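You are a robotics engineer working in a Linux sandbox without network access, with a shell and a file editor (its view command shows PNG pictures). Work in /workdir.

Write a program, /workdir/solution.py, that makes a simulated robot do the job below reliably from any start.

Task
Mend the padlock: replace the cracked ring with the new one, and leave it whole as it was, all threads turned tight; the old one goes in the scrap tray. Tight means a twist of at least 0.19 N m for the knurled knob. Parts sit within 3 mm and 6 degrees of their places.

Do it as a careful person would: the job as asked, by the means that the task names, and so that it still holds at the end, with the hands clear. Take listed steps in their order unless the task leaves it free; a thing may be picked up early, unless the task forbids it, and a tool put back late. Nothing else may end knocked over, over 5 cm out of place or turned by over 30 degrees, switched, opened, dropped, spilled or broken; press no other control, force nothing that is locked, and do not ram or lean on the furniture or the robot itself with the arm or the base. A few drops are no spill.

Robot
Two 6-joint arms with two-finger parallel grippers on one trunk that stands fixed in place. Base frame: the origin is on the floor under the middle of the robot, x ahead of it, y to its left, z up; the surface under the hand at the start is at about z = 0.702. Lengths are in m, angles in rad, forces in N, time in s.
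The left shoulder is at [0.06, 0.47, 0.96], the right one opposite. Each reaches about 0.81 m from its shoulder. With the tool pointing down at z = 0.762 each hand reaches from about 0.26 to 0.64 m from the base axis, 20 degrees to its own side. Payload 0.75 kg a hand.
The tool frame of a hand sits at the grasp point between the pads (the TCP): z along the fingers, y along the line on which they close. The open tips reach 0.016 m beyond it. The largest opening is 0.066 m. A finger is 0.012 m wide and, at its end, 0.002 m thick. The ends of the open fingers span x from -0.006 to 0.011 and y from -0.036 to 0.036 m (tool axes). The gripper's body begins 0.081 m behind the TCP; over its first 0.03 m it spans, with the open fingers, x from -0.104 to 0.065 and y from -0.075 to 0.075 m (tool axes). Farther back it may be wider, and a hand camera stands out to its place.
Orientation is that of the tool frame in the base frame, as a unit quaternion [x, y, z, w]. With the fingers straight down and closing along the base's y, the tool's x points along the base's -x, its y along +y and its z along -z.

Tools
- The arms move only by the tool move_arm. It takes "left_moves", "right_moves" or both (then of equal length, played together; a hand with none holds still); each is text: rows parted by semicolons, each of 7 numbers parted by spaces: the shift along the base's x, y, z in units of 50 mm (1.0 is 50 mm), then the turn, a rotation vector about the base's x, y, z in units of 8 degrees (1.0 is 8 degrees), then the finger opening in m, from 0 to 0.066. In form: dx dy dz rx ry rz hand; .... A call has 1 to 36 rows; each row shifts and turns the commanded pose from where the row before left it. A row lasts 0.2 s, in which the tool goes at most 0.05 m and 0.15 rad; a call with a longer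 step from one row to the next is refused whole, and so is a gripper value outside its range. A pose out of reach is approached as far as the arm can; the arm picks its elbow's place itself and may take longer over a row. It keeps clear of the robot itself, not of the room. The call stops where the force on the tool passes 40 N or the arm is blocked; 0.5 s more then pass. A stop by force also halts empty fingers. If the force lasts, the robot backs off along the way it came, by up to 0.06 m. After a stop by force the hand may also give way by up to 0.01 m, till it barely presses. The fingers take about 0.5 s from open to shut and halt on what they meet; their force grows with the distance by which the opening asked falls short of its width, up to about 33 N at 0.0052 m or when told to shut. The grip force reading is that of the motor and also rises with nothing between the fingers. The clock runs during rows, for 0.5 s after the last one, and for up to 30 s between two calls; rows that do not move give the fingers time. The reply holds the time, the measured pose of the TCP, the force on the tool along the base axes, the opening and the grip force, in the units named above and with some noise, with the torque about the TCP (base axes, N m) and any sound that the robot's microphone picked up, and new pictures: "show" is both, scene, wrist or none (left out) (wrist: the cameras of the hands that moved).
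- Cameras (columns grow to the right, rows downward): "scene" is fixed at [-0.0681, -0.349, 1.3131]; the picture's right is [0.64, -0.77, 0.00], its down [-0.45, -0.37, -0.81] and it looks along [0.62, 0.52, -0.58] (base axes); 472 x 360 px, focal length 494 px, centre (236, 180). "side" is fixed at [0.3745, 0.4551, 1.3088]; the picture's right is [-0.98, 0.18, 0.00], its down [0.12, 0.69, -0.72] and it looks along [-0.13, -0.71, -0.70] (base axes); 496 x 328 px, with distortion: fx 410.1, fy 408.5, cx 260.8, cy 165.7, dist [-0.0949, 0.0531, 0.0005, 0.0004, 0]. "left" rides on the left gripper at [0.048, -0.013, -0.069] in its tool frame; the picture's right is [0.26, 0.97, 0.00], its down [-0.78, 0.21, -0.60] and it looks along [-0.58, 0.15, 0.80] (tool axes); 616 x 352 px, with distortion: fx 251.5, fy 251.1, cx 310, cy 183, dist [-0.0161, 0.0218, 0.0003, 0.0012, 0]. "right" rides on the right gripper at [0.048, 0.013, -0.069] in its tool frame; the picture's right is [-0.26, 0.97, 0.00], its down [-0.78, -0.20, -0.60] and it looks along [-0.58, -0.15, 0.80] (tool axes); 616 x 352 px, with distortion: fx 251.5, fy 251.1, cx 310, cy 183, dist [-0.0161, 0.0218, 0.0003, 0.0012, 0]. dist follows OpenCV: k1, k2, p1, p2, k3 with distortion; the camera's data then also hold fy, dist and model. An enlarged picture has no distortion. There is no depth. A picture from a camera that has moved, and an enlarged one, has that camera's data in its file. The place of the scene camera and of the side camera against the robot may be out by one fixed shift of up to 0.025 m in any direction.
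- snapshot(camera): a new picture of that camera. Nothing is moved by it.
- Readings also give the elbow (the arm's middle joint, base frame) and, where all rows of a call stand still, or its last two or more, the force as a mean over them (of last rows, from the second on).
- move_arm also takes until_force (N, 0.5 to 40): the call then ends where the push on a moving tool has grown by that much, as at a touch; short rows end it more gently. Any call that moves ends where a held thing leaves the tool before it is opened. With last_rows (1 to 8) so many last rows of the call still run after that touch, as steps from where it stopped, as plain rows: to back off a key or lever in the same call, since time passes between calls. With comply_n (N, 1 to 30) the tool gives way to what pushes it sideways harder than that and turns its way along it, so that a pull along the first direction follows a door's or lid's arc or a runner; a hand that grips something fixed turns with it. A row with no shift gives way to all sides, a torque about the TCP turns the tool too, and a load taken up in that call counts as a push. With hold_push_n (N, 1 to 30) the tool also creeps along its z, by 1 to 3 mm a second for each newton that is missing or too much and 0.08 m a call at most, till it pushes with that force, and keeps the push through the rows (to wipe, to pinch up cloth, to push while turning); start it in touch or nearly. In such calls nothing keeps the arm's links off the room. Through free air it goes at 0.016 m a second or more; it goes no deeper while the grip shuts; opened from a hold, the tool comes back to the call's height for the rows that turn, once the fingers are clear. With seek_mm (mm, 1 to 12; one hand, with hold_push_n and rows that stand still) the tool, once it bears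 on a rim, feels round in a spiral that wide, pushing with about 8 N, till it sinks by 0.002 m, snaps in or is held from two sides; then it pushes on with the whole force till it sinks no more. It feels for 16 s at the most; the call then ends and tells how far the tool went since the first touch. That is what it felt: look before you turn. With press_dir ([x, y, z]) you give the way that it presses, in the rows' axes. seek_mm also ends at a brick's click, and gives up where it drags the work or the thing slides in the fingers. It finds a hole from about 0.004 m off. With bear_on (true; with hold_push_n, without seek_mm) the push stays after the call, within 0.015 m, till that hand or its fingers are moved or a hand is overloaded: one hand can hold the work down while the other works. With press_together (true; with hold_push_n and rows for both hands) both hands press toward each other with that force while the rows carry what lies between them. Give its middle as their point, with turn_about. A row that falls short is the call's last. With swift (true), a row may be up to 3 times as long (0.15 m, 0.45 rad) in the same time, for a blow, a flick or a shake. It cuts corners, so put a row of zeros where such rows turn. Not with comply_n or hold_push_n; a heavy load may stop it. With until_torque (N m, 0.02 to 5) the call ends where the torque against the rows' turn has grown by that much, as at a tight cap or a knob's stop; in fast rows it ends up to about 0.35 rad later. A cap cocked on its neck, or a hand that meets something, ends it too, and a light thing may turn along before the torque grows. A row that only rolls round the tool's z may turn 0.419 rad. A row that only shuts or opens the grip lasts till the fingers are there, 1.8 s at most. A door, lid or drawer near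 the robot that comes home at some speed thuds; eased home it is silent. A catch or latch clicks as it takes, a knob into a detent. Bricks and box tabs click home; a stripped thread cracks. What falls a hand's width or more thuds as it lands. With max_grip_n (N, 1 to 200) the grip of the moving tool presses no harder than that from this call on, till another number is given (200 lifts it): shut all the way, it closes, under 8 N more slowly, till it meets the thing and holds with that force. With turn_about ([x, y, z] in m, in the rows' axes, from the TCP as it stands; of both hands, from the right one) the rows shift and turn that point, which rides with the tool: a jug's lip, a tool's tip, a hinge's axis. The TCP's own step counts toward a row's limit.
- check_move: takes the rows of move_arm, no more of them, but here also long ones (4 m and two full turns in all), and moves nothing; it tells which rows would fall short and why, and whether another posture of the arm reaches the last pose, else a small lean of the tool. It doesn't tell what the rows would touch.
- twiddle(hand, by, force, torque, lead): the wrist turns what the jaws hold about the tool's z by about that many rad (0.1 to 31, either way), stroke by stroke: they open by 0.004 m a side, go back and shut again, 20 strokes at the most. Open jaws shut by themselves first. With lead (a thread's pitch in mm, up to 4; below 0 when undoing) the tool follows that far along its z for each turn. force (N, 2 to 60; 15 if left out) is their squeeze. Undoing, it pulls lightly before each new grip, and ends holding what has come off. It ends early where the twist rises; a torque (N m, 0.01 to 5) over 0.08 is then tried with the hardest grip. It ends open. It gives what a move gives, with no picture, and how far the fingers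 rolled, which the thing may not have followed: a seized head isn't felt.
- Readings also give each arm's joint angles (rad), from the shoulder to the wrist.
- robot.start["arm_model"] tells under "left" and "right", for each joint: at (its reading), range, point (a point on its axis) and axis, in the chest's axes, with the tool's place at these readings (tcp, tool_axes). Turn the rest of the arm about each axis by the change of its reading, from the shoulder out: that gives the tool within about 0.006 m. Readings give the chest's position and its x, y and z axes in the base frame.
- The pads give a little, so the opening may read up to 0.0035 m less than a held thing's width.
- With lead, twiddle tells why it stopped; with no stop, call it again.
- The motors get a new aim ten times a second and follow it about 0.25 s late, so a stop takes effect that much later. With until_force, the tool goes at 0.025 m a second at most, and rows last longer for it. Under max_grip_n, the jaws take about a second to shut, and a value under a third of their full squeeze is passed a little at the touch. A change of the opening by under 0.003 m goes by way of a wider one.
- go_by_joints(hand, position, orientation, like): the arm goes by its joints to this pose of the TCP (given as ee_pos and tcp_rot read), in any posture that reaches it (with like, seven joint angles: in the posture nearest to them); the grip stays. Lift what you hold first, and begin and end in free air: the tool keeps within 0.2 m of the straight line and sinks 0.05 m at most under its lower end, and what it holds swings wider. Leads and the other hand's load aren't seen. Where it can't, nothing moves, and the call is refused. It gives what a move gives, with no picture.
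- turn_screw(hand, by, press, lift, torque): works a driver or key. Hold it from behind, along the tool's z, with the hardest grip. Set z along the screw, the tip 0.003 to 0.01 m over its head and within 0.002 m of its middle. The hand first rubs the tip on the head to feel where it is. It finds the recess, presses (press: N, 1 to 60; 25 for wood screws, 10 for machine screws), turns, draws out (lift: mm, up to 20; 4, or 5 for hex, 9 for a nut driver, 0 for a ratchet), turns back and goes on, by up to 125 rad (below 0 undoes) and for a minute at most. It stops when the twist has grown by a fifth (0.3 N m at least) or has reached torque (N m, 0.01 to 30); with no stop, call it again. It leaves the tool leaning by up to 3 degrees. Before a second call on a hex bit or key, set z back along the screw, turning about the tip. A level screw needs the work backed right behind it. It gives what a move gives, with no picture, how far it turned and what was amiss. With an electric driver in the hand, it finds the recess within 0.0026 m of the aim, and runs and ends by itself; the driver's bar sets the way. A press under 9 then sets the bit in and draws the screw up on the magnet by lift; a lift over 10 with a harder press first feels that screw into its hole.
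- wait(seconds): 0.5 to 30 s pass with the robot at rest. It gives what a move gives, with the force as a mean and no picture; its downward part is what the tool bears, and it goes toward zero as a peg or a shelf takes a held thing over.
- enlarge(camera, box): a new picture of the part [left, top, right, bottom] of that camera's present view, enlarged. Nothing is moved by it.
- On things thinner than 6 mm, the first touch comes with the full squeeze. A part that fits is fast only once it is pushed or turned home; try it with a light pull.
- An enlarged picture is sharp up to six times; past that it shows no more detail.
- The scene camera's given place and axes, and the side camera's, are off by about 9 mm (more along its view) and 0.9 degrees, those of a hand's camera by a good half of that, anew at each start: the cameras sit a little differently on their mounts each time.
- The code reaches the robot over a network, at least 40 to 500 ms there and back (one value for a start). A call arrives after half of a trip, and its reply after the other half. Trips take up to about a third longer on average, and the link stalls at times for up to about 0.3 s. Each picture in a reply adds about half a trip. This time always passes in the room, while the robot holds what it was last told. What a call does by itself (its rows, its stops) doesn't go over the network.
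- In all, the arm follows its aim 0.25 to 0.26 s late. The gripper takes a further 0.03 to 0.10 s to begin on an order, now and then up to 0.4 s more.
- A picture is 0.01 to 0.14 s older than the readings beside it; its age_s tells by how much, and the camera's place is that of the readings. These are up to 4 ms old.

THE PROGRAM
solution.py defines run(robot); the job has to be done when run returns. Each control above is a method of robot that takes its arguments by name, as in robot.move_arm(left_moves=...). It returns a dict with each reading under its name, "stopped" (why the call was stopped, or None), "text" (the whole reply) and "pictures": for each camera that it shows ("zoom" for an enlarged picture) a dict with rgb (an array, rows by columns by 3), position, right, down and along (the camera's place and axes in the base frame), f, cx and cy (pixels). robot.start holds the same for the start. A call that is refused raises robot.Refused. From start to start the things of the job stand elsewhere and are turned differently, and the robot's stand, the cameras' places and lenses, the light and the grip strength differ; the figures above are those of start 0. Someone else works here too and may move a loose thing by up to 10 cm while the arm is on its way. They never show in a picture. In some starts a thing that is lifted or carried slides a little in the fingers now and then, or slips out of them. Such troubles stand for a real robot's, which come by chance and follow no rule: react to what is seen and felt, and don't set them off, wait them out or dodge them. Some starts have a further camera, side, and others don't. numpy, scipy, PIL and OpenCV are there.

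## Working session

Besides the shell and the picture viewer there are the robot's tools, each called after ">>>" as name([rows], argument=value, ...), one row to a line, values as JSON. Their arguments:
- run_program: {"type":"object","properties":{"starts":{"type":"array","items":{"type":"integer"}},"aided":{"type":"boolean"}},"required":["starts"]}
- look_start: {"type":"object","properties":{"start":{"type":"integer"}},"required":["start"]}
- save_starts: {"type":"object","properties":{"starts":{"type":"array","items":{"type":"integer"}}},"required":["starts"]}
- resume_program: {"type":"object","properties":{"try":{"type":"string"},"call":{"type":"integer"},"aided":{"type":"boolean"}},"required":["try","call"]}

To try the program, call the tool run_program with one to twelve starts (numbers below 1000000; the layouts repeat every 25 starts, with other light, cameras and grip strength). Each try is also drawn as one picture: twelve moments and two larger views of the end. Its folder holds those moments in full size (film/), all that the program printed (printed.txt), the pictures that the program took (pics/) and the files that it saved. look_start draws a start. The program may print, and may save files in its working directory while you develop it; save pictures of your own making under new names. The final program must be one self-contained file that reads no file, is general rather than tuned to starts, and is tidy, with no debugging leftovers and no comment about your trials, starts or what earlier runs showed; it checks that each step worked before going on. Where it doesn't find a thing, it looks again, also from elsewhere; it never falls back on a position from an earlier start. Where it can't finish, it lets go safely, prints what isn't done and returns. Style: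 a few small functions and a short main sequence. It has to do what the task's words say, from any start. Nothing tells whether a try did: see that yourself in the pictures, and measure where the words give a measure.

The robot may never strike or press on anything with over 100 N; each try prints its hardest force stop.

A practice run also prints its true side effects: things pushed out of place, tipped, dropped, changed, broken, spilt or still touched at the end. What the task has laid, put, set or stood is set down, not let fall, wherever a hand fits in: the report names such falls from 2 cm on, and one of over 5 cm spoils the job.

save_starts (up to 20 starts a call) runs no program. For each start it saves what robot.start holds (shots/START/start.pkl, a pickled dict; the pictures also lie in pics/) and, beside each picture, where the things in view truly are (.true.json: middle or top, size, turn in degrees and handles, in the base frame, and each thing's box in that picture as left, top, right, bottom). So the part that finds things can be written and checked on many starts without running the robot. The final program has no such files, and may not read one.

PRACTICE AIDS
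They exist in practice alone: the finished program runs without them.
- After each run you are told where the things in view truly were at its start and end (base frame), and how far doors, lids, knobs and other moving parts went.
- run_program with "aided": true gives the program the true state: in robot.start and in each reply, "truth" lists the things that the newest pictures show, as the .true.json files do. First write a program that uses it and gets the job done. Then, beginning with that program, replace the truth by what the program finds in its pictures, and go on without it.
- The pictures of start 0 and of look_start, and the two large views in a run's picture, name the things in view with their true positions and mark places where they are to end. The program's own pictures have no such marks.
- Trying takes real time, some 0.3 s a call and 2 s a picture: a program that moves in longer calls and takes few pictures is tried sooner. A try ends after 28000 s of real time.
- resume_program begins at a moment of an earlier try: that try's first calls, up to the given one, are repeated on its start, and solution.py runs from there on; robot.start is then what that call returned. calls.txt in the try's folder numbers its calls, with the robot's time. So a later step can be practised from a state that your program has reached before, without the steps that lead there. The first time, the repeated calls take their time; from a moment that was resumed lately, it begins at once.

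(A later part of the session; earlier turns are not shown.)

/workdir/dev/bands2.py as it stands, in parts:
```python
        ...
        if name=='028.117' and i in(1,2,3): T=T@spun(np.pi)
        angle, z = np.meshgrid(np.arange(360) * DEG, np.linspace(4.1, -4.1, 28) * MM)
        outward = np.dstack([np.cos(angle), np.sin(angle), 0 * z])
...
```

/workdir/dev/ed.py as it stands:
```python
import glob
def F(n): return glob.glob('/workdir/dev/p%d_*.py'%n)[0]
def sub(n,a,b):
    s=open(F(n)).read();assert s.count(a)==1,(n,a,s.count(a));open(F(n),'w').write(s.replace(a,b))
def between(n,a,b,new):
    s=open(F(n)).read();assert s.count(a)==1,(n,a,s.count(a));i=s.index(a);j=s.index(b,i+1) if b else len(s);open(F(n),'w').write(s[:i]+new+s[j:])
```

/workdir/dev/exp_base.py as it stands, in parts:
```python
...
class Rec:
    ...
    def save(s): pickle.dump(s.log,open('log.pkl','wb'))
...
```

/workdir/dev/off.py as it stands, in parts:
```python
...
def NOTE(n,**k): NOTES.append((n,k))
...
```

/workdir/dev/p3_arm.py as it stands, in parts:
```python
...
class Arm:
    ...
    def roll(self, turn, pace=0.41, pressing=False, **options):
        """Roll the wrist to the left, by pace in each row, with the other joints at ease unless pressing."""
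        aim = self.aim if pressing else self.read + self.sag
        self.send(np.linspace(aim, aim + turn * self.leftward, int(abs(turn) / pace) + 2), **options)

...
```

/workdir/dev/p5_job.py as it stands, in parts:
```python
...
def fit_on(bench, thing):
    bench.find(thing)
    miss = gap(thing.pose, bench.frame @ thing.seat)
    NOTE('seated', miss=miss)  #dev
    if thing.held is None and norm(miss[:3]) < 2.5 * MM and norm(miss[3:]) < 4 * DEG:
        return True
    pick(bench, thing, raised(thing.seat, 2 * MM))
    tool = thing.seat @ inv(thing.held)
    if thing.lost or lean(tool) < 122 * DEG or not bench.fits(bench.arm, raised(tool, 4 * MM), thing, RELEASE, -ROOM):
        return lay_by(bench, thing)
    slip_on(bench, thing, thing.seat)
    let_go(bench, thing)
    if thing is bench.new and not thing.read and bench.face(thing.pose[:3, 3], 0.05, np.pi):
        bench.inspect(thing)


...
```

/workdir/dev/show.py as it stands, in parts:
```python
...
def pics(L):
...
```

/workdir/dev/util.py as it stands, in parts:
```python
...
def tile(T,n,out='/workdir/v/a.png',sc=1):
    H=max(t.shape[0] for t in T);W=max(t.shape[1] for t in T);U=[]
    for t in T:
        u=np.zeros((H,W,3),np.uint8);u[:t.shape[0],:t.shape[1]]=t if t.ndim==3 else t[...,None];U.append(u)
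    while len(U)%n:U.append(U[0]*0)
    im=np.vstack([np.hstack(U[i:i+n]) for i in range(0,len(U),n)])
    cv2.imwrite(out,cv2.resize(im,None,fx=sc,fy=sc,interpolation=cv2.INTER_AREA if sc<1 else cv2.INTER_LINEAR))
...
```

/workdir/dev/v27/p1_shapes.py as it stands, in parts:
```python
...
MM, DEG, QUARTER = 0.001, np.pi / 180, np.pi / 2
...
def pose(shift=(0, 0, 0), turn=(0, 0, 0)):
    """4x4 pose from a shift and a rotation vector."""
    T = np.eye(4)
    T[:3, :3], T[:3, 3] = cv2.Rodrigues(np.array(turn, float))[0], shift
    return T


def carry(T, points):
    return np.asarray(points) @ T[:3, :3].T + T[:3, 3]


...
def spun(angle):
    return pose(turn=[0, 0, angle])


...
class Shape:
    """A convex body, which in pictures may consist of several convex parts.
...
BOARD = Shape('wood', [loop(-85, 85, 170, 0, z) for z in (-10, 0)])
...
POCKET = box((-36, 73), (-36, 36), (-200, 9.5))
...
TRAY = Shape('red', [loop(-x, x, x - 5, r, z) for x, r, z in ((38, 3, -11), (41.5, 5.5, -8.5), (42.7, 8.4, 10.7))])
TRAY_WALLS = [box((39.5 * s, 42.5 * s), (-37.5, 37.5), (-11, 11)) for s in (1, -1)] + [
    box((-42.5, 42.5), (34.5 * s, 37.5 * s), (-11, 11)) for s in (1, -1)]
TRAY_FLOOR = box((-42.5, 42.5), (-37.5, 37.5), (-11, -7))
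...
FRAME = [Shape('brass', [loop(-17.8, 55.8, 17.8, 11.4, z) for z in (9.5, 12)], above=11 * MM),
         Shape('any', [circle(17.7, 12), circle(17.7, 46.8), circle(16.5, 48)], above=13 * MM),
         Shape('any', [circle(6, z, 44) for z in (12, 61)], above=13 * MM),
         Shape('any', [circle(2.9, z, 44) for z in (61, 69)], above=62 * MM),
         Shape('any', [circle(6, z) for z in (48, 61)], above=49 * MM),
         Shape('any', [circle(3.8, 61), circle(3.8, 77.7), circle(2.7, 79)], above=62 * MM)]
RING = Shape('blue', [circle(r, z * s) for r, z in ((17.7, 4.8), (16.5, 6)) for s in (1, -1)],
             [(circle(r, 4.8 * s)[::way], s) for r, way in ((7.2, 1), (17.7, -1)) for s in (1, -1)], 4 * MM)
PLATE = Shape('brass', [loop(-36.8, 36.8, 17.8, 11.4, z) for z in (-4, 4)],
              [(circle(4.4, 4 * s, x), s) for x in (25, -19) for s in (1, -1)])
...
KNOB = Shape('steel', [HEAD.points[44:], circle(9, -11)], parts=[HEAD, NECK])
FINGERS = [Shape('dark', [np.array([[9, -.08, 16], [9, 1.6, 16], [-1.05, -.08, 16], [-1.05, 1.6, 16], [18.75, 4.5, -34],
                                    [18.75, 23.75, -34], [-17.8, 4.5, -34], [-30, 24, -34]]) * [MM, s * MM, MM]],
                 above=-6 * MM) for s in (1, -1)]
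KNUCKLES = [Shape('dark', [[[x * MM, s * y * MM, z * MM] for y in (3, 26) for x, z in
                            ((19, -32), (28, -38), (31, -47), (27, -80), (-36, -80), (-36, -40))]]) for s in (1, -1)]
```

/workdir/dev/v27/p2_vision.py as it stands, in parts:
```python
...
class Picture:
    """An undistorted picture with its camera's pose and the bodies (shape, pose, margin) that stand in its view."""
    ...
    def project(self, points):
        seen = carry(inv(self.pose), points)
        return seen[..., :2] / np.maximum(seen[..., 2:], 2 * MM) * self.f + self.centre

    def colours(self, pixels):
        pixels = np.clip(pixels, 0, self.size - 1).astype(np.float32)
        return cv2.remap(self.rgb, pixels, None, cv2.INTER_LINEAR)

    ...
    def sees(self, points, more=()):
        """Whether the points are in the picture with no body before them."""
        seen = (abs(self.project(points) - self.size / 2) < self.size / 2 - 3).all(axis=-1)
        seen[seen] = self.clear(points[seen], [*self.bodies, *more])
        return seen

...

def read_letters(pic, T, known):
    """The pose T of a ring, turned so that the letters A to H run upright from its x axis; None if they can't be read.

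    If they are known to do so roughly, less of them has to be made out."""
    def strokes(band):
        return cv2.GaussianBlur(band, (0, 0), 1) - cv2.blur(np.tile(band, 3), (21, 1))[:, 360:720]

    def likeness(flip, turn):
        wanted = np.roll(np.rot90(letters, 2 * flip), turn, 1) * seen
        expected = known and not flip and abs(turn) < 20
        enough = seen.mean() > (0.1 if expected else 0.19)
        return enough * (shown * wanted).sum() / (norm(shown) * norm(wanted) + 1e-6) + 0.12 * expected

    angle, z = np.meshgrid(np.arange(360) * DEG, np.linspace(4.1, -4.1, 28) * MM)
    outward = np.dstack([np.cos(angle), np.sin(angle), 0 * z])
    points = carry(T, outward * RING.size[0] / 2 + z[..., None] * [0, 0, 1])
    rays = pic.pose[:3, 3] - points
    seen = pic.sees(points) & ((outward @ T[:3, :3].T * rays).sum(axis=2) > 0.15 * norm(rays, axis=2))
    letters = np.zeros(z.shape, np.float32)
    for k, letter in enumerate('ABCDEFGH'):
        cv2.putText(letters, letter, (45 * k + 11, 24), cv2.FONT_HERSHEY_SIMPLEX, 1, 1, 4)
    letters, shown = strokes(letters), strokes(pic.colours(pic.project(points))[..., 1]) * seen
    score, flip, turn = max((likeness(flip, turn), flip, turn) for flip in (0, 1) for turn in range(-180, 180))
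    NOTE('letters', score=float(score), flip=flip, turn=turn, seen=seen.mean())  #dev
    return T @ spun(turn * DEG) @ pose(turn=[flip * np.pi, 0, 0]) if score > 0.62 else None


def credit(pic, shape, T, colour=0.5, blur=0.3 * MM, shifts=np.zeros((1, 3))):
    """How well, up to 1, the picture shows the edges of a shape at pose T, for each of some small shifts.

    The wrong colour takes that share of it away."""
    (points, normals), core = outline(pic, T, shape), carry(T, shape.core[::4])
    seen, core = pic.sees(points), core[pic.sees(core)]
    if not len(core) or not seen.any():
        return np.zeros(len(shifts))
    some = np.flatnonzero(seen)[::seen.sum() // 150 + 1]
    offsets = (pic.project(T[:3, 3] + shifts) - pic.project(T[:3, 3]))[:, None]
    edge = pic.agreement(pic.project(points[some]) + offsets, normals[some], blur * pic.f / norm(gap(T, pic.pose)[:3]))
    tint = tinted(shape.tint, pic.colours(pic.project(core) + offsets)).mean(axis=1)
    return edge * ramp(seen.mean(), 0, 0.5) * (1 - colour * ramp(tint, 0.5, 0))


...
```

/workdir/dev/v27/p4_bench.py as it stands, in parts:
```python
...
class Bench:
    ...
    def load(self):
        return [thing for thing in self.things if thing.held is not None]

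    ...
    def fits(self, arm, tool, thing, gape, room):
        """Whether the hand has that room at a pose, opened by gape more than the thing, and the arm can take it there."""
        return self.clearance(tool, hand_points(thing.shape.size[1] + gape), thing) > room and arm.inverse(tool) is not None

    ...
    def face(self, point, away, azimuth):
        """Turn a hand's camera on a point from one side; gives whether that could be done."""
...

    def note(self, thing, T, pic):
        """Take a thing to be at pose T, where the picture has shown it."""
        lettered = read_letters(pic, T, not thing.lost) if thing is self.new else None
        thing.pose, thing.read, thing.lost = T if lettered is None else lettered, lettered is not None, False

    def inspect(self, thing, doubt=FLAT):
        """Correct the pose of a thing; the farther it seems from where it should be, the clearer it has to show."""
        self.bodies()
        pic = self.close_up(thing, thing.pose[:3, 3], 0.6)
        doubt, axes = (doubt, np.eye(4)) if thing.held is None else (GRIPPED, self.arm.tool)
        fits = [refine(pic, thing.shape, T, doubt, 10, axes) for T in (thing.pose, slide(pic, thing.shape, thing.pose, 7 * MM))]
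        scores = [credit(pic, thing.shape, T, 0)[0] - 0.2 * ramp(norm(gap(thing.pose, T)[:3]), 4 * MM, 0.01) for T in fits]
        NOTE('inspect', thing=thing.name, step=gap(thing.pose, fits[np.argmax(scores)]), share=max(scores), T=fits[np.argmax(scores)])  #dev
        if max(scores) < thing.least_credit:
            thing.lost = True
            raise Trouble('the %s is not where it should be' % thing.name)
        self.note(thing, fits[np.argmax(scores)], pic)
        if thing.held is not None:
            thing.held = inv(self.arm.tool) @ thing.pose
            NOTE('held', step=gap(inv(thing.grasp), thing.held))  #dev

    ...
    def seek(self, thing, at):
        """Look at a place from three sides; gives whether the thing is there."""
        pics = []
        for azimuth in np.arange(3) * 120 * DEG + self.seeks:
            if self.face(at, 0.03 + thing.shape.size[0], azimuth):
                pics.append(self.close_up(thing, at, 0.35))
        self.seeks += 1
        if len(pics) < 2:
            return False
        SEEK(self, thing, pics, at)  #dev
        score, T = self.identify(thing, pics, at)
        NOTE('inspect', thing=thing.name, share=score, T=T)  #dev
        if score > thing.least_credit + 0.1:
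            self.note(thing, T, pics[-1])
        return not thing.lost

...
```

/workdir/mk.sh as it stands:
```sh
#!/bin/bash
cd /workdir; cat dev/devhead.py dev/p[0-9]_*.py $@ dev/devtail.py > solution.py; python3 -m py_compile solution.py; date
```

View /workdir/v/a.png

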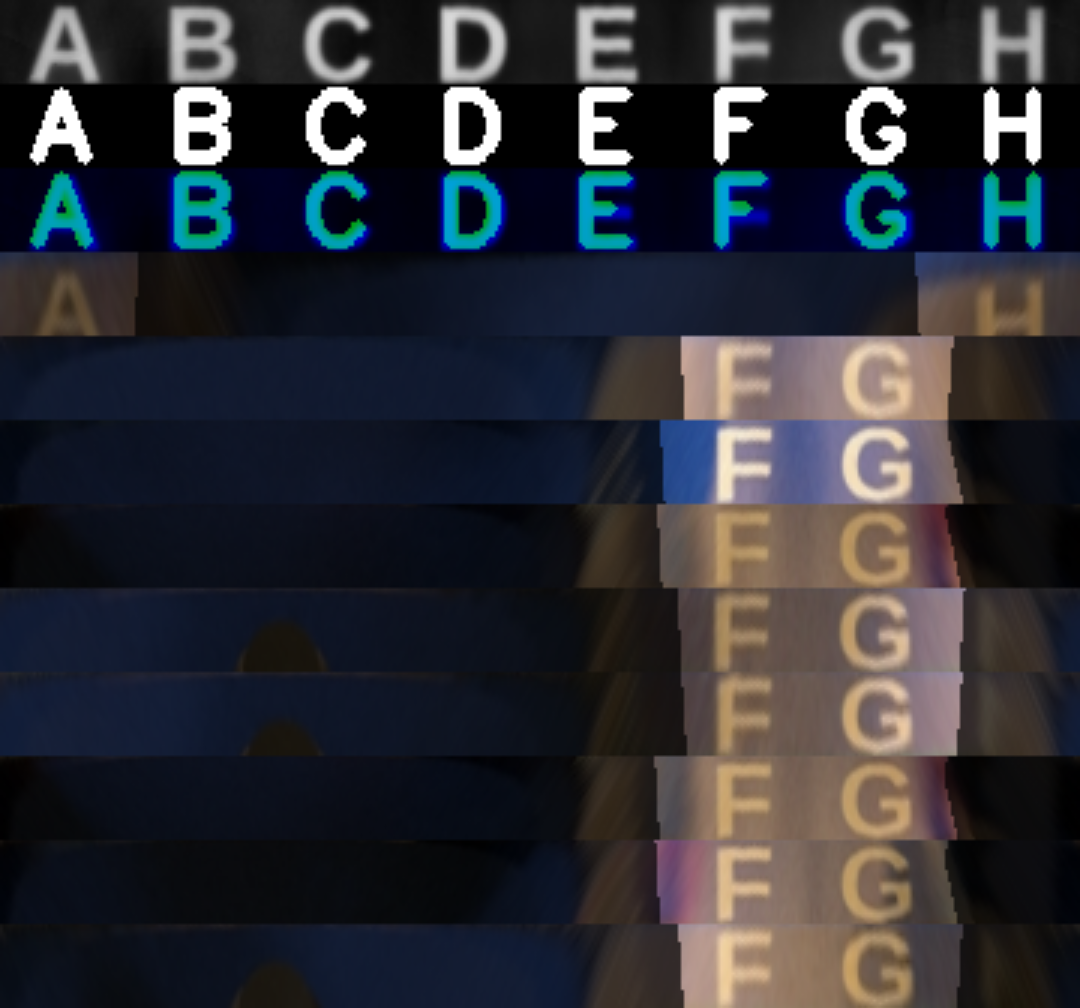

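```bash
cd /workdir/dev && export OMP_NUM_THREADS=1 OPENBLAS_NUM_THREADS=1; cat > bands3.py <<'EOF'
import pickle,numpy as np,cv2
from numpy.linalg import norm
rows=[r for r in pickle.load(open('/workdir/dev/bands/all.pkl','rb')) if r['score']>.3]
mean=np.load('/workdir/dev/bands/mean.npy').astype('f')
def hershey(step=45,x=11,y=24,th=4,sc=1,font=0,H=28,bar=0):
    L=np.zeros((H*4,step*32),np.float32)
    for k,c in enumerate('ABCDEFGH'): cv2.putText(L,c,(int(4*(step*k+x)),int(4*y)),font,4*sc,1,int(4*th))
    L=cv2.resize(L,(360,28),interpolation=cv2.INTER_AREA)
    if bar: L[13:17,195:209]=1;L[14:18,240:255]=1
    return L
old=np.zeros((28,360),'f')
for k,c in enumerate('ABCDEFGH'): cv2.putText(old,c,(45*k+11,24),0,1,1,4)
def ev(L,w=21,shifts=(0,),ch=(0,1,0),c0=.15,g=1,show=False,dog=0):
    def strokes(b): return cv2.GaussianBlur(b,(0,0),g)-(cv2.GaussianBlur(np.tile(b,3),(0,0),dog) if dog else cv2.blur(np.tile(b,3),(w,1)))[:,360:720]
    Ls=strokes(L);res=[]
    for r in rows:
        seen=r['sees']&(r['cos']>c0);sh=strokes((r['band']@np.array(ch)).astype('f'))*seen
        sc=np.zeros((2,360))
        for fl in 0,1:
          for d in shifts:
            W=np.roll(np.rot90(Ls,2*fl),d,0)
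            cc=lambda a,b:np.fft.irfft((np.fft.rfft(a)*np.fft.rfft(b).conj()).sum(0))
            sc[fl]=np.maximum(sc[fl],cc(sh,W)/(norm(sh)*np.sqrt(abs(cc(seen*1.,W**2)))+1e-6))
        near=np.r_[0:12,348:360];right=sc[0,near].max();t=near[sc[0,near].argmax()];sc[0,near]=0;res.append((right,sc.max(),seen.mean(),(t+180)%360-180))
    res=np.array(res);big=res[:,2]>.19;m=res[:,0]-res[:,1]
    print('right',np.percentile(res[big,0],[0,2,10,50]).round(2),'wrong',np.percentile(res[big,1],[50,90,100]).round(2),'margin',np.sort(m[big])[[0,1,2,5,50]].round(2),'small',np.sort(m[~big])[:3].round(2),'bias %.2f %.2f'%(res[:,3].mean(),res[:,3].std()))
    if show:
        for k in np.argsort(res[:,0])[:8]: print(rows[k]['name'],rows[k]['i'],res[k].round(2),rows[k]['px'])
if __name__=='__main__':
    for n,L in ('old',old),('mean',mean),('wide',hershey(40,9.7,24.6,4.5)),('bar',hershey(40,9.7,24.6,4.5,bar=1)):
        for k in {},dict(shifts=(-4,-2,0,2,4)),dict(dog=3),dict(dog=3,shifts=(-6,-4,-2,0,2,4,6)),dict(dog=2,shifts=(-6,-4,-2,0,2,4,6)),dict(dog=3,shifts=(-6,-4,-2,0,2,4,6),ch=(1,1,-1)):
            print(n,list(k.items()));ev(L,**k)
EOF
python3 bands3.py | paste - - | sed 's/shifts., ([-0-9, ]*)/sh/' | cut -c1-210
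```

```text
old []	right [0.4  0.48 0.6  0.76] wrong [0.63 0.73 0.78] margin [-0.04 -0.    0.    0.02  0.09] small [-0.06  0.04  0.08] bias 0.18 0.38
old [('sh)]	right [0.41 0.57 0.62 0.76] wrong [0.65 0.73 0.81] margin [-0.17 -0.13 -0.12 -0.    0.09] small [0.04 0.07 0.08] bias 0.19 0.43
old [('dog', 3)]	right [0.16 0.25 0.51 0.68] wrong [0.54 0.67 0.77] margin [-0.08 -0.04 -0.02 -0.01  0.09] small [-0.1   0.02  0.06] bias 0.25 0.48
old [('dog', 3), ('sh)]	right [0.29 0.38 0.59 0.71] wrong [0.57 0.67 0.77] margin [-0.25 -0.22 -0.17 -0.01  0.1 ] small [-0.1   0.03  0.09] bias 0.24 0.46
old [('dog', 2), ('sh)]	right [0.27 0.34 0.52 0.65] wrong [0.53 0.64 0.74] margin [-0.24 -0.2  -0.15 -0.03  0.08] small [-0.1   0.03  0.08] bias 0.23 0.49
old [('dog', 3), ('sh), ('ch', (1, 1, -1))]	right [0.3  0.39 0.55 0.69] wrong [0.56 0.67 0.74] margin [-0.27 -0.22 -0.14 -0.01  0.09] small [-0.1   0.05  0.07] bias 0.24 0.44
mean []	right [0.54 0.6  0.76 0.92] wrong [0.69 0.78 0.89] margin [-0.1  -0.06 -0.02  0.03  0.19] small [-0.01  0.09  0.09] bias -0.09 0.63
mean [('sh)]	right [0.58 0.67 0.8  0.92] wrong [0.71 0.8  0.89] margin [-0.22 -0.22 -0.02  0.01  0.18] small [0.09 0.09 0.11] bias -0.09 0.63
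mean [('dog', 3)]	right [0.26 0.29 0.55 0.92] wrong [0.63 0.72 0.84] margin [-0.19 -0.11 -0.08 -0.04  0.25] small [-0.06  0.13  0.17] bias 0.00 0.66
mean [('dog', 3), ('sh)]	right [0.41 0.49 0.71 0.92] wrong [0.65 0.75 0.84] margin [-0.32 -0.31 -0.17 -0.03  0.23] small [-0.05  0.13  0.17] bias -0.01 0.65
mean [('dog', 2), ('sh)]	right [0.34 0.44 0.69 0.91] wrong [0.64 0.73 0.83] margin [-0.34 -0.34 -0.2  -0.03  0.24] small [-0.07  0.14  0.16] bias 0.00 0.64
mean [('dog', 3), ('sh), ('ch', (1, 1, -1))]	right [0.42 0.48 0.71 0.9 ] wrong [0.65 0.75 0.82] margin [-0.31 -0.28 -0.21 -0.02  0.21] small [-0.06  0.12  0.12] bias -0.02 0.63
wide []	right [0.46 0.51 0.66 0.82] wrong [0.67 0.77 0.85] margin [-0.03 -0.02 -0.02  0.02  0.12] small [-0.03  0.08  0.1 ] bias -0.19 0.61
wide [('sh)]	right [0.46 0.58 0.67 0.82] wrong [0.69 0.79 0.87] margin [-0.23 -0.09 -0.08 -0.02  0.11] small [0.03 0.08 0.08] bias -0.19 0.60
wide [('dog', 3)]	right [0.18 0.28 0.51 0.74] wrong [0.59 0.72 0.81] margin [-0.05 -0.04 -0.03 -0.02  0.12] small [-0.04  0.1   0.1 ] bias -0.16 0.61
wide [('dog', 3), ('sh)]	right [0.31 0.41 0.61 0.76] wrong [0.62 0.73 0.81] margin [-0.32 -0.23 -0.16 -0.03  0.12] small [-0.08  0.1   0.1 ] bias -0.17 0.61
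wide [('dog', 2), ('sh)]	right [0.29 0.35 0.55 0.71] wrong [0.6  0.7  0.78] margin [-0.3  -0.21 -0.16 -0.02  0.11] small [-0.06  0.08  0.1 ] bias -0.17 0.62
wide [('dog', 3), ('sh), ('ch', (1, 1, -1))]	right [0.32 0.41 0.57 0.74] wrong [0.61 0.72 0.77] margin [-0.3  -0.23 -0.13 -0.01  0.12] small [-0.05  0.06  0.1 ] bias -0.16 0.62
bar []	right [0.46 0.51 0.66 0.83] wrong [0.68 0.77 0.85] margin [-0.04 -0.03 -0.02  0.01  0.13] small [-0.04  0.08  0.09] bias -0.20 0.60
bar [('sh)]	right [0.46 0.59 0.69 0.83] wrong [0.69 0.79 0.87] margin [-0.24 -0.09 -0.07 -0.01  0.12] small [0.02 0.08 0.08] bias -0.20 0.60
bar [('dog', 3)]	right [0.18 0.26 0.52 0.78] wrong [0.59 0.73 0.81] margin [-0.06 -0.05 -0.04 -0.03  0.15] small [-0.07  0.1   0.13] bias -0.15 0.60
bar [('dog', 3), ('sh)]	right [0.34 0.41 0.61 0.79] wrong [0.62 0.73 0.81] margin [-0.32 -0.23 -0.16 -0.03  0.15] small [-0.08  0.1   0.11] bias -0.17 0.58
bar [('dog', 2), ('sh)]	right [0.26 0.36 0.55 0.76] wrong [0.6  0.7  0.78] margin [-0.31 -0.21 -0.16 -0.03  0.15] small [-0.09  0.1   0.12] bias -0.15 0.61
bar [('dog', 3), ('sh), ('ch', (1, 1, -1))]	right [0.32 0.41 0.57 0.78] wrong [0.61 0.72 0.77] margin [-0.31 -0.23 -0.13 -0.01  0.14] small [-0.06  0.09  0.1 ] bias -0.16 0.61
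```

```bash
cd /workdir/dev && export OMP_NUM_THREADS=1 OPENBLAS_NUM_THREADS=1; sed -i 's/^        angle, z = np.meshgrid/        T=refine(p,RING,T,spread(.002,.002,.002,.04,.04,1e-4),5,T)\n        angle, z = np.meshgrid/' bands2.py && python3 bands2.py && cat > bands4.py <<'EOF'
from bands3 import *
P='''13,26 22,4 31,26 28,19 16,19
14,14 26,14 29,11 29,7 25,4 14,4 14,25 26,25 30,22 30,17 26,14
30,8 26,4 19,4 14,9 14,20 19,25 26,25 31,21
14,4 25,4 31,10 31,19 25,25 14,25 14,4
29,4 15,4 15,14 28,14 15,14 15,25 30,25
29,4 16,4 16,15 29,15 16,15 16,26
29,7 25,4 18,4 13,9 13,20 18,25 26,25 31,22 31,16 24,16
14,4 14,26 14,14 30,14 30,4 30,26'''
P=[np.array([p.split(',') for p in l.split()],int) for l in P.split('\n')]
def tm(P,th=4): return cv2.polylines(np.zeros((28,360),'f'),[p+[45*k,0] for k,p in enumerate(P)],False,1,th)
def st(b): return cv2.GaussianBlur(b,(0,0),1)-cv2.GaussianBlur(b,(0,0),4)
M=st(mean);M/=norm(M)
for th in 3,5:
  f=lambda:(lambda s:(s*M).sum()/norm(s))(st(tm(P,th)))
  best=f();print(th,best)
  for it in range(4*(th==3)):
    for p in P:
        for v in np.unique(p,axis=0):
            m=(p==v).all(1)
            for d in [1,0],[-1,0],[0,1],[0,-1]:
                p[m]+=d;s=f()
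                if s>best+3e-4: best=s
                else: p[m]-=d
  print(best)
for p in P: print(p.ravel().tolist())
L=tm(P,3);np.save('bands/poly.npy',L)
cv2.imwrite('/workdir/v/a.png',cv2.resize(np.vstack([mean,L]).clip(0,1)*255,None,fx=3,fy=3))
for k in {},dict(dog=3),dict(dog=4),dict(dog=6),dict(dog=4,g=1.5),dict(dog=4,c0=.25): print(k);ev(L,**k)
ev(old);ev(mean,dog=4);ev(L,dog=4,show=True)
EOF
python3 bands4.py
```

```text
139
3 0.9327271
0.9600025
5 0.89292395
0.89292395
[12, 25, 21, 3, 31, 26, 28, 19, 16, 18]
[14, 14, 25, 14, 29, 11, 29, 7, 25, 4, 14, 4, 14, 25, 26, 24, 30, 22, 30, 17, 25, 14]
[30, 8, 27, 4, 19, 4, 14, 8, 14, 19, 19, 25, 26, 25, 31, 21]
[14, 4, 24, 4, 31, 10, 31, 19, 24, 25, 14, 25, 14, 4]
[29, 4, 15, 4, 15, 14, 28, 14, 15, 14, 15, 25, 30, 25]
[29, 4, 16, 4, 16, 16, 29, 16, 16, 16, 16, 26]
[30, 7, 25, 4, 19, 4, 13, 9, 13, 20, 18, 24, 25, 24, 31, 22, 31, 16, 25, 16]
[14, 4, 14, 25, 14, 14, 30, 14, 30, 4, 30, 25]
{}
right [0.39 0.52 0.77 0.88] wrong [0.66 0.76 0.93] margin [-0.49 -0.46 -0.45 -0.04  0.18] small [-0.04  0.08  0.19] bias -0.16 0.92
{'dog': 3}
right [0.24 0.35 0.71 0.88] wrong [0.6  0.7  0.91] margin [-0.55 -0.51 -0.49 -0.09  0.25] small [-0.1   0.15  0.18] bias -0.14 0.96
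{'dog': 4}
right [0.27 0.38 0.74 0.89] wrong [0.6  0.71 0.92] margin [-0.55 -0.5  -0.5  -0.1   0.25] small [-0.09  0.15  0.17] bias -0.13 0.95
{'dog': 6}
right [0.3  0.39 0.74 0.89] wrong [0.6  0.71 0.93] margin [-0.54 -0.5  -0.5  -0.13  0.25] small [-0.1   0.1   0.22] bias -0.15 0.94
{'dog': 4, 'g': 1.5}
right [0.28 0.39 0.75 0.9 ] wrong [0.61 0.72 0.93] margin [-0.55 -0.51 -0.5  -0.11  0.26] small [-0.09  0.13  0.19] bias -0.14 0.94
{'dog': 4, 'c0': 0.25}
right [0.44 0.72 0.84 0.92] wrong [0.65 0.71 0.94] margin [-0.5   0.12  0.14  0.19  0.38] small [-0.69 -0.51 -0.14] bias -0.04 1.32
right [0.39 0.48 0.62 0.76] wrong [0.63 0.74 0.84] margin [-0.41 -0.31 -0.29 -0.07  0.09] small [-0.03  0.04  0.09] bias 0.10 0.74
right [0.29 0.4  0.77 0.92] wrong [0.64 0.73 0.96] margin [-0.53 -0.53 -0.52 -0.13  0.25] small [-0.08  0.18  0.23] bias -0.04 0.88
right [0.27 0.38 0.74 0.89] wrong [0.6  0.71 0.92] margin [-0.55 -0.5  -0.5  -0.1   0.25] small [-0.09  0.15  0.17] bias -0.13 0.95
028.122 8 [0.22 0.31 0.16 2.  ] 5.845165723671418
028.115 2 [0.27 0.27 0.27 0.  ] 5.947742763917483
027.100 0 [0.27 0.75 0.2  2.  ] 3.4614349300987532
027.109 0 [ 0.34  0.89  0.26 -1.  ] 3.484169820666447
027.101 4 [ 0.39  0.9   0.28 -2.  ] 3.465319494909692
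028.116 0 [0.42 0.92 0.31 0.  ] 3.4800972750079247
027.107 2 [ 0.44  0.52  0.26 -1.  ] 5.883528363356012
028.123 0 [0.44 0.5  0.27 0.  ] 3.4057716209276885[ WARN:0@0.190] global loadsave.cpp:1063 imwrite_ Unsupported depth image for selected encoder is fallbacked to CV_8U.
```

```bash
cd /workdir/dev && export OMP_NUM_THREADS=1 OPENBLAS_NUM_THREADS=1; cat > bands5.py <<'EOF'
from bands3 import *
rows=pickle.load(open('/workdir/dev/bands/all.pkl','rb'))
L=np.load('bands/poly.npy')
def blur(b,s): return cv2.GaussianBlur(np.tile(b,3),(0,0),s)[:,360:720]
def ev2(c0,c1,mode,show=False):
    res=[];ims=[]
    for r in rows:
        w=(r['sees']*np.clip((r['cos']-c0)/(c1-c0),0,1)).astype('f');b=r['band'][...,1]
        st=lambda b:blur(b,1)-blur(b,4)
        sh=st(b) if mode==0 else blur(b,1)-blur(b*w,4)/(blur(w,4)+1e-6)
        sh=sh*w;sc=np.zeros((2,360))
        cc=lambda a,b:np.fft.irfft((np.fft.rfft(a)*np.fft.rfft(b).conj()).sum(0))
        for fl in 0,1:
            W=np.rot90(st(L),2*fl);sc[fl]=cc(sh*w,W)/(norm(sh)*np.sqrt(abs(cc(w*w,W**2)))+1e-6)
        fl,t=np.unravel_index(sc.argmax(),sc.shape);best=sc.max();sc[fl,np.arange(t-12,t+12)%360]=0
        res.append((best,best-sc.max(),w.mean(),fl,(t+180)%360-180,r['score']));ims.append(r['band'][...,::-1]*(.3+.7*w[...,None]))
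    res=np.array(res);print(c0,c1,mode,'best',np.sort(res[:,0])[[0,1,2,3,5,10,60]].round(2),'margin',np.sort(res[:,1])[[0,1,2,3,5,10,60]].round(2),'2nd',np.sort(res[:,0]-res[:,1])[-4:].round(2),'differ',((res[:,3]>0)|(abs(res[:,4])>8)).sum())
    if show:
        K=np.argsort(res[:,1])[:10]
        for k in K: print(rows[k]['name'],rows[k]['i'],res[k].round(2))
        cv2.imwrite('/workdir/v/a.png',cv2.resize(np.vstack([ims[k] for k in K]).clip(0,255).astype('u1'),None,fx=2,fy=2))
np.set_printoptions(suppress=True)
for c in (.15,.16),(.1,.3),(.15,.35),(.15,.5),(.2,.4),(.1,.8):
    for m in 0,1: ev2(*c,m)
ev2(.15,.35,0,True)
EOF
python3 bands5.py
```

```text
0.15 0.16 0 best [0.28 0.34 0.49 0.53 0.68 0.74 0.89] margin [0.   0.01 0.01 0.04 0.05 0.14 0.26] 2nd [0.74 0.76 0.76 0.83] differ 11
0.15 0.16 1 best [0.28 0.33 0.48 0.52 0.7  0.73 0.88] margin [0.01 0.01 0.03 0.04 0.04 0.14 0.25] 2nd [0.73 0.75 0.76 0.82] differ 11
0.1 0.3 0 best [0.34 0.48 0.53 0.59 0.7  0.78 0.9 ] margin [0.01 0.01 0.02 0.02 0.04 0.13 0.24] 2nd [0.79 0.8  0.8  0.81] differ 10
0.1 0.3 1 best [0.32 0.47 0.52 0.58 0.7  0.77 0.9 ] margin [0.   0.01 0.02 0.02 0.04 0.13 0.24] 2nd [0.79 0.8  0.8  0.8 ] differ 10
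0.15 0.35 0 best [0.42 0.54 0.61 0.64 0.71 0.8  0.91] margin [0.   0.02 0.02 0.02 0.04 0.1  0.22] 2nd [0.83 0.83 0.84 0.84] differ 12
0.15 0.35 1 best [0.42 0.53 0.6  0.63 0.7  0.79 0.91] margin [0.   0.02 0.03 0.03 0.05 0.1  0.22] 2nd [0.82 0.83 0.83 0.84] differ 12
0.15 0.5 0 best [0.42 0.54 0.61 0.64 0.71 0.8  0.92] margin [0.   0.02 0.02 0.02 0.04 0.1  0.22] 2nd [0.83 0.83 0.84 0.84] differ 12
0.15 0.5 1 best [0.42 0.53 0.6  0.63 0.7  0.79 0.91] margin [0.   0.02 0.03 0.03 0.05 0.1  0.22] 2nd [0.82 0.83 0.83 0.84] differ 12
0.2 0.4 0 best [0.   0.   0.   0.56 0.7  0.77 0.92] margin [0.   0.   0.   0.   0.02 0.04 0.19] 2nd [0.85 0.9  0.92 0.94] differ 11
0.2 0.4 1 best [0.   0.   0.   0.56 0.69 0.75 0.92] margin [0.   0.   0.   0.02 0.02 0.04 0.19] 2nd [0.84 0.86 0.89 0.91] differ 12
0.1 0.8 0 best [0.34 0.53 0.54 0.59 0.7  0.8  0.91] margin [0.   0.01 0.01 0.02 0.06 0.13 0.23] 2nd [0.8  0.8  0.81 0.81] differ 11
0.1 0.8 1 best [0.32 0.52 0.53 0.58 0.7  0.79 0.91] margin [0.   0.   0.01 0.02 0.06 0.13 0.23] 2nd [0.8 0.8 0.8 0.8] differ 11
0.15 0.35 0 best [0.42 0.54 0.61 0.64 0.71 0.8  0.91] margin [0.   0.02 0.02 0.02 0.04 0.1  0.22] 2nd [0.83 0.83 0.84 0.84] differ 12
027.102 4 [   0.61    0.      0.08    0.   -179.      0.98]
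028.112 2 [ 0.82  0.02  0.12  0.   -1.    0.9 ]
028.118 0 [   0.77    0.02    0.01    0.   -109.      0.  ]
028.123 0 [  0.54   0.02   0.11   1.   -90.     0.71]
028.122 8 [ 0.42  0.03  0.03  1.   91.    0.6 ]
027.107 2 [ 0.68  0.04  0.15  0.   45.    0.7 ]
027.108 0 [  0.84   0.06   0.13   0.   179.     0.7 ]
027.110 1 [0.92 0.08 0.11 0.   0.   0.97]
028.115 2 [ 0.64  0.09  0.15  0.   46.    0.6 ]
028.112 0 [0.94 0.09 0.16 0.   1.   0.58]
```

View /workdir/v/a.png

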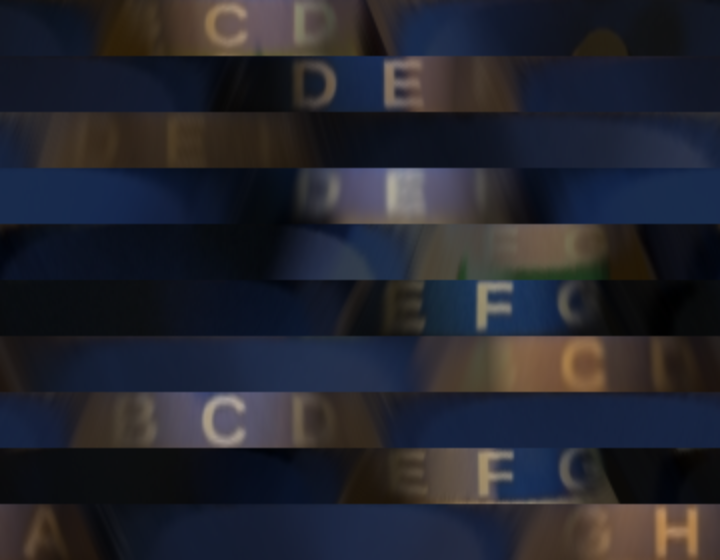

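```bash
cd /workdir && export OMP_NUM_THREADS=1 OPENBLAS_NUM_THREADS=1; cat > /tmp/e.py <<'EOF'
exec(open('/workdir/dev/ed.py').read())
sub(1,'''PLATE = Shape(''','''LETTERS = [[12, 25, 21, 3, 31, 26, 28, 19, 16, 18],     # A to H round a ring, each as one line (x, y, ...) in a cell of 45 by 28
           [14, 14, 25, 14, 29, 11, 29, 7, 25, 4, 14, 4, 14, 25, 26, 24, 30, 22, 30, 17, 25, 14],
           [30, 8, 27, 4, 19, 4, 14, 8, 14, 19, 19, 25, 26, 25, 31, 21],
           [14, 4, 24, 4, 31, 10, 31, 19, 24, 25, 14, 25, 14, 4],
           [29, 4, 15, 4, 15, 14, 28, 14, 15, 14, 15, 25, 30, 25],
           [29, 4, 16, 4, 16, 16, 29, 16, 16, 16, 16, 26],
           [30, 7, 25, 4, 19, 4, 13, 9, 13, 20, 18, 24, 25, 24, 31, 22, 31, 16, 25, 16],
           [14, 4, 14, 25, 14, 14, 30, 14, 30, 4, 30, 25]]
PLATE = Shape(''')
between(2,"def read_letters(","def credit(",'''def read_letters(pics, T, known):
    """The pose T of a ring, turned so that its letters run upright from its x axis; None if they can't be read.

    If they are known to do so roughly, less of them has to be made out."""
    def strokes(band):
        return np.subtract(*(cv2.GaussianBlur(np.tile(band, 3), (0, 0), blur) for blur in (1, 4)))[:, 360:720]

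    def overlap(a, b):
        return np.fft.irfft((np.fft.rfft(a) * np.fft.rfft(b).conj()).sum(axis=-2))

    angle, z = np.meshgrid(np.arange(360) * DEG, np.linspace(4.1, -4.1, 28) * MM)
    outward = np.dstack([np.cos(angle), np.sin(angle), 0 * z])
    points = carry(T, outward * RING.size[0] / 2 + z[..., None] * [0, 0, 1])
    lines = [np.reshape(line, (-1, 2)) + [45 * k, 0] for k, line in enumerate(LETTERS)]
    letters = strokes(cv2.polylines(np.zeros(z.shape, np.float32), lines, False, 1, 3))
    wanted = np.array([[np.roll(np.rot90(letters, 2 * flip), rise, 0) for flip in (0, 1)] for rise in range(-6, 7)])
    scores, share, nearby = np.zeros((2, 360)), 0, np.arange(-15, 16)
    for pic in pics:
        rays = pic.pose[:3, 3] - points
        seen = pic.sees(points) & ((outward @ T[:3, :3].T * rays).sum(axis=2) > 0.15 * norm(rays, axis=2))
        shown = strokes(pic.colours(pic.project(points))[..., 1]) * seen
        likeness = overlap(shown, wanted) / (norm(shown) * np.sqrt(abs(overlap(seen, wanted ** 2))) + 1e-6)
        scores, share = scores + likeness.max(axis=0) * seen.mean(), share + seen.mean()
    scores /= max(share, 0.19)
    scores[0, nearby] += 0.12 * known
    flip, turn = np.unravel_index(scores.argmax(), scores.shape)
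    best, scores[flip, (turn + nearby) % 360] = scores.max(), 0
    NOTE('letters', score=float(best), next=float(scores.max()), flip=int(flip), turn=int((turn + 180) % 360 - 180), seen=share)  #dev
    return T @ spun(turn * DEG) @ pose(turn=[flip * np.pi, 0, 0]) if best > max(scores.max(), 0.55) + 0.12 else None


''')
between(4,"    def note(self","    def inspect(",'''    def note(self, thing, T, pics):
        """Take a thing to be at pose T, where the pictures have shown it."""
        lettered = read_letters(pics, T, thing.read and not thing.lost) if thing is self.new else None
        thing.pose, thing.read, thing.lost = T if lettered is None else lettered, lettered is not None, False

''')
sub(4,"self.note(thing, fits[np.argmax(scores)], pic)","self.note(thing, fits[np.argmax(scores)], [pic])")
sub(4,"self.note(thing, T, pics[-1])","self.note(thing, T, pics)")
sub(5,'''    if thing is bench.new and not thing.read and bench.face(thing.pose[:3, 3], 0.05, np.pi):
        bench.inspect(thing)
''','''    for azimuth in (180, 100, 260):
        if thing is bench.new and not thing.read and bench.face(thing.pose[:3, 3], 0.05, azimuth * DEG):
            bench.inspect(thing)
''')
sub(5,"norm(miss[3:]) < 4 * DEG","norm(miss[3:]) < 3 * DEG")
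EOF
python3 /tmp/e.py; cd dev; cat > bands6.py <<'EOF'
from off import *
import pickle,time
SH=[BOARD,POCKET,TRAY,RING,PLATE,KNOB]+TRAY_WALLS+[TRAY_FLOOR]+FRAME+FINGERS+KNUCKLES
for f in sorted(glob.glob('/workdir/dev/bands/0*.pkl')):
    o=[]
    for i,r in enumerate(pickle.load(open(f,'rb'))):
        n=r['note']
        p=Picture.__new__(Picture);p.__dict__.update(r['pic']);p.rgb=p.rgb.astype('f');p.bodies=[(SH[k],P,m) for k,P,m in p.bodies]
        T=r['T']@spun(n['turn']*DEG)@pose(turn=[n['flip']*np.pi,0,0])
        t=time.time();out=read_letters([p],T,False);t=time.time()-t;k=NOTES[-1][1]
        o.append('%d-%d%s%s'%(k['score']*100,k['next']*100,'?'*(out is None),'(%d,%d)'%(k['flip'],k['turn']) if out is not None and(k['flip'] or abs(k['turn'])>1) else ''))
    print(f[-7:-4],' '.join(o))
print(t)
EOF
python3 bands6.py
```

```text
100 67-46(0,-88) 88-51 86-62 89-60 86-60 81-54
101 89-75 92-49 93-45 85-47 51-51? 93-67 94-62 94-63 91-65 93-60
102 67-49 92-80? 91-73 86-66 88-80?
103 52-47? 94-77 88-69 87-69 90-70
104 87-47 91-57 83-50 84-49 87-63
105 86-61(0,2) 92-77 92-75 78-59 91-74
106 86-53 91-75 93-76 89-71 90-73
107 72-45 87-54 77-50 86-52 88-57
108 65-61? 86-45 85-49 86-47 91-69 90-43 78-42 88-54
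109 62-51? 93-72 93-71 91-70 94-74
110 92-56 89-72 91-73 90-69 90-71
111 74-46 78-61 73-67? 89-64 82-45 69-41 79-40 80-41
112 75-44 92-52 89-79? 93-76 93-76 92-76
113 66-58? 93-57 82-60 88-61 84-53 85-57
114 72-45 75-62 89-74 46-43? 86-51 61-50? 88-64 90-62 92-67
115 84-53 82-59 51-30? 88-57 91-62
116 76-62(1,135) 86-52 93-75 92-69 85-62 90-71
117 59-42? 95-63(0,-180) 95-63(0,-180) 87-63(0,179) 94-66 94-66 90-63 91-59 94-64
118 54-49? 92-68 0-0? 0-0? 0-0? 0-0? 91-71
119 90-73 63-33? 83-47 80-68? 88-68 85-57 88-59 88-62
120 92-55 90-63 92-60 89-60 88-65
121 71-50 5-5? 78-62 90-69 88-71
122 59-41? 0-0? 19-19? 6-6? 0-0? 93-53 0-0? 0-0? 33-33? 4-4? 94-75
123 58-56? 0-0? 0-0? 0-0? 0-0? 92-75
0.12508320808410645
```

```bash
cd /workdir && ./mk.sh && export OMP_NUM_THREADS=1 OPENBLAS_NUM_THREADS=1 && timeout 500 python3 dev/mock.py 1 22 2>&1 | tail -3 | cut -c1-100
```

```text
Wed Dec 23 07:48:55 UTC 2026
1 lllrll 6.9s sim 378s s(0,80) p(19,0)/10 s(20,130)/10 p(0,0)/10 s(-106,63)/10 p(-65,-62)/5 p(20,129
22 llllll 5.5s sim 370s s(0,80) p(19,0)/10 s(-30,130)/10 p(0,0)/10 s(-101,23)/10 p(47,112)/5 p(-29,1
```

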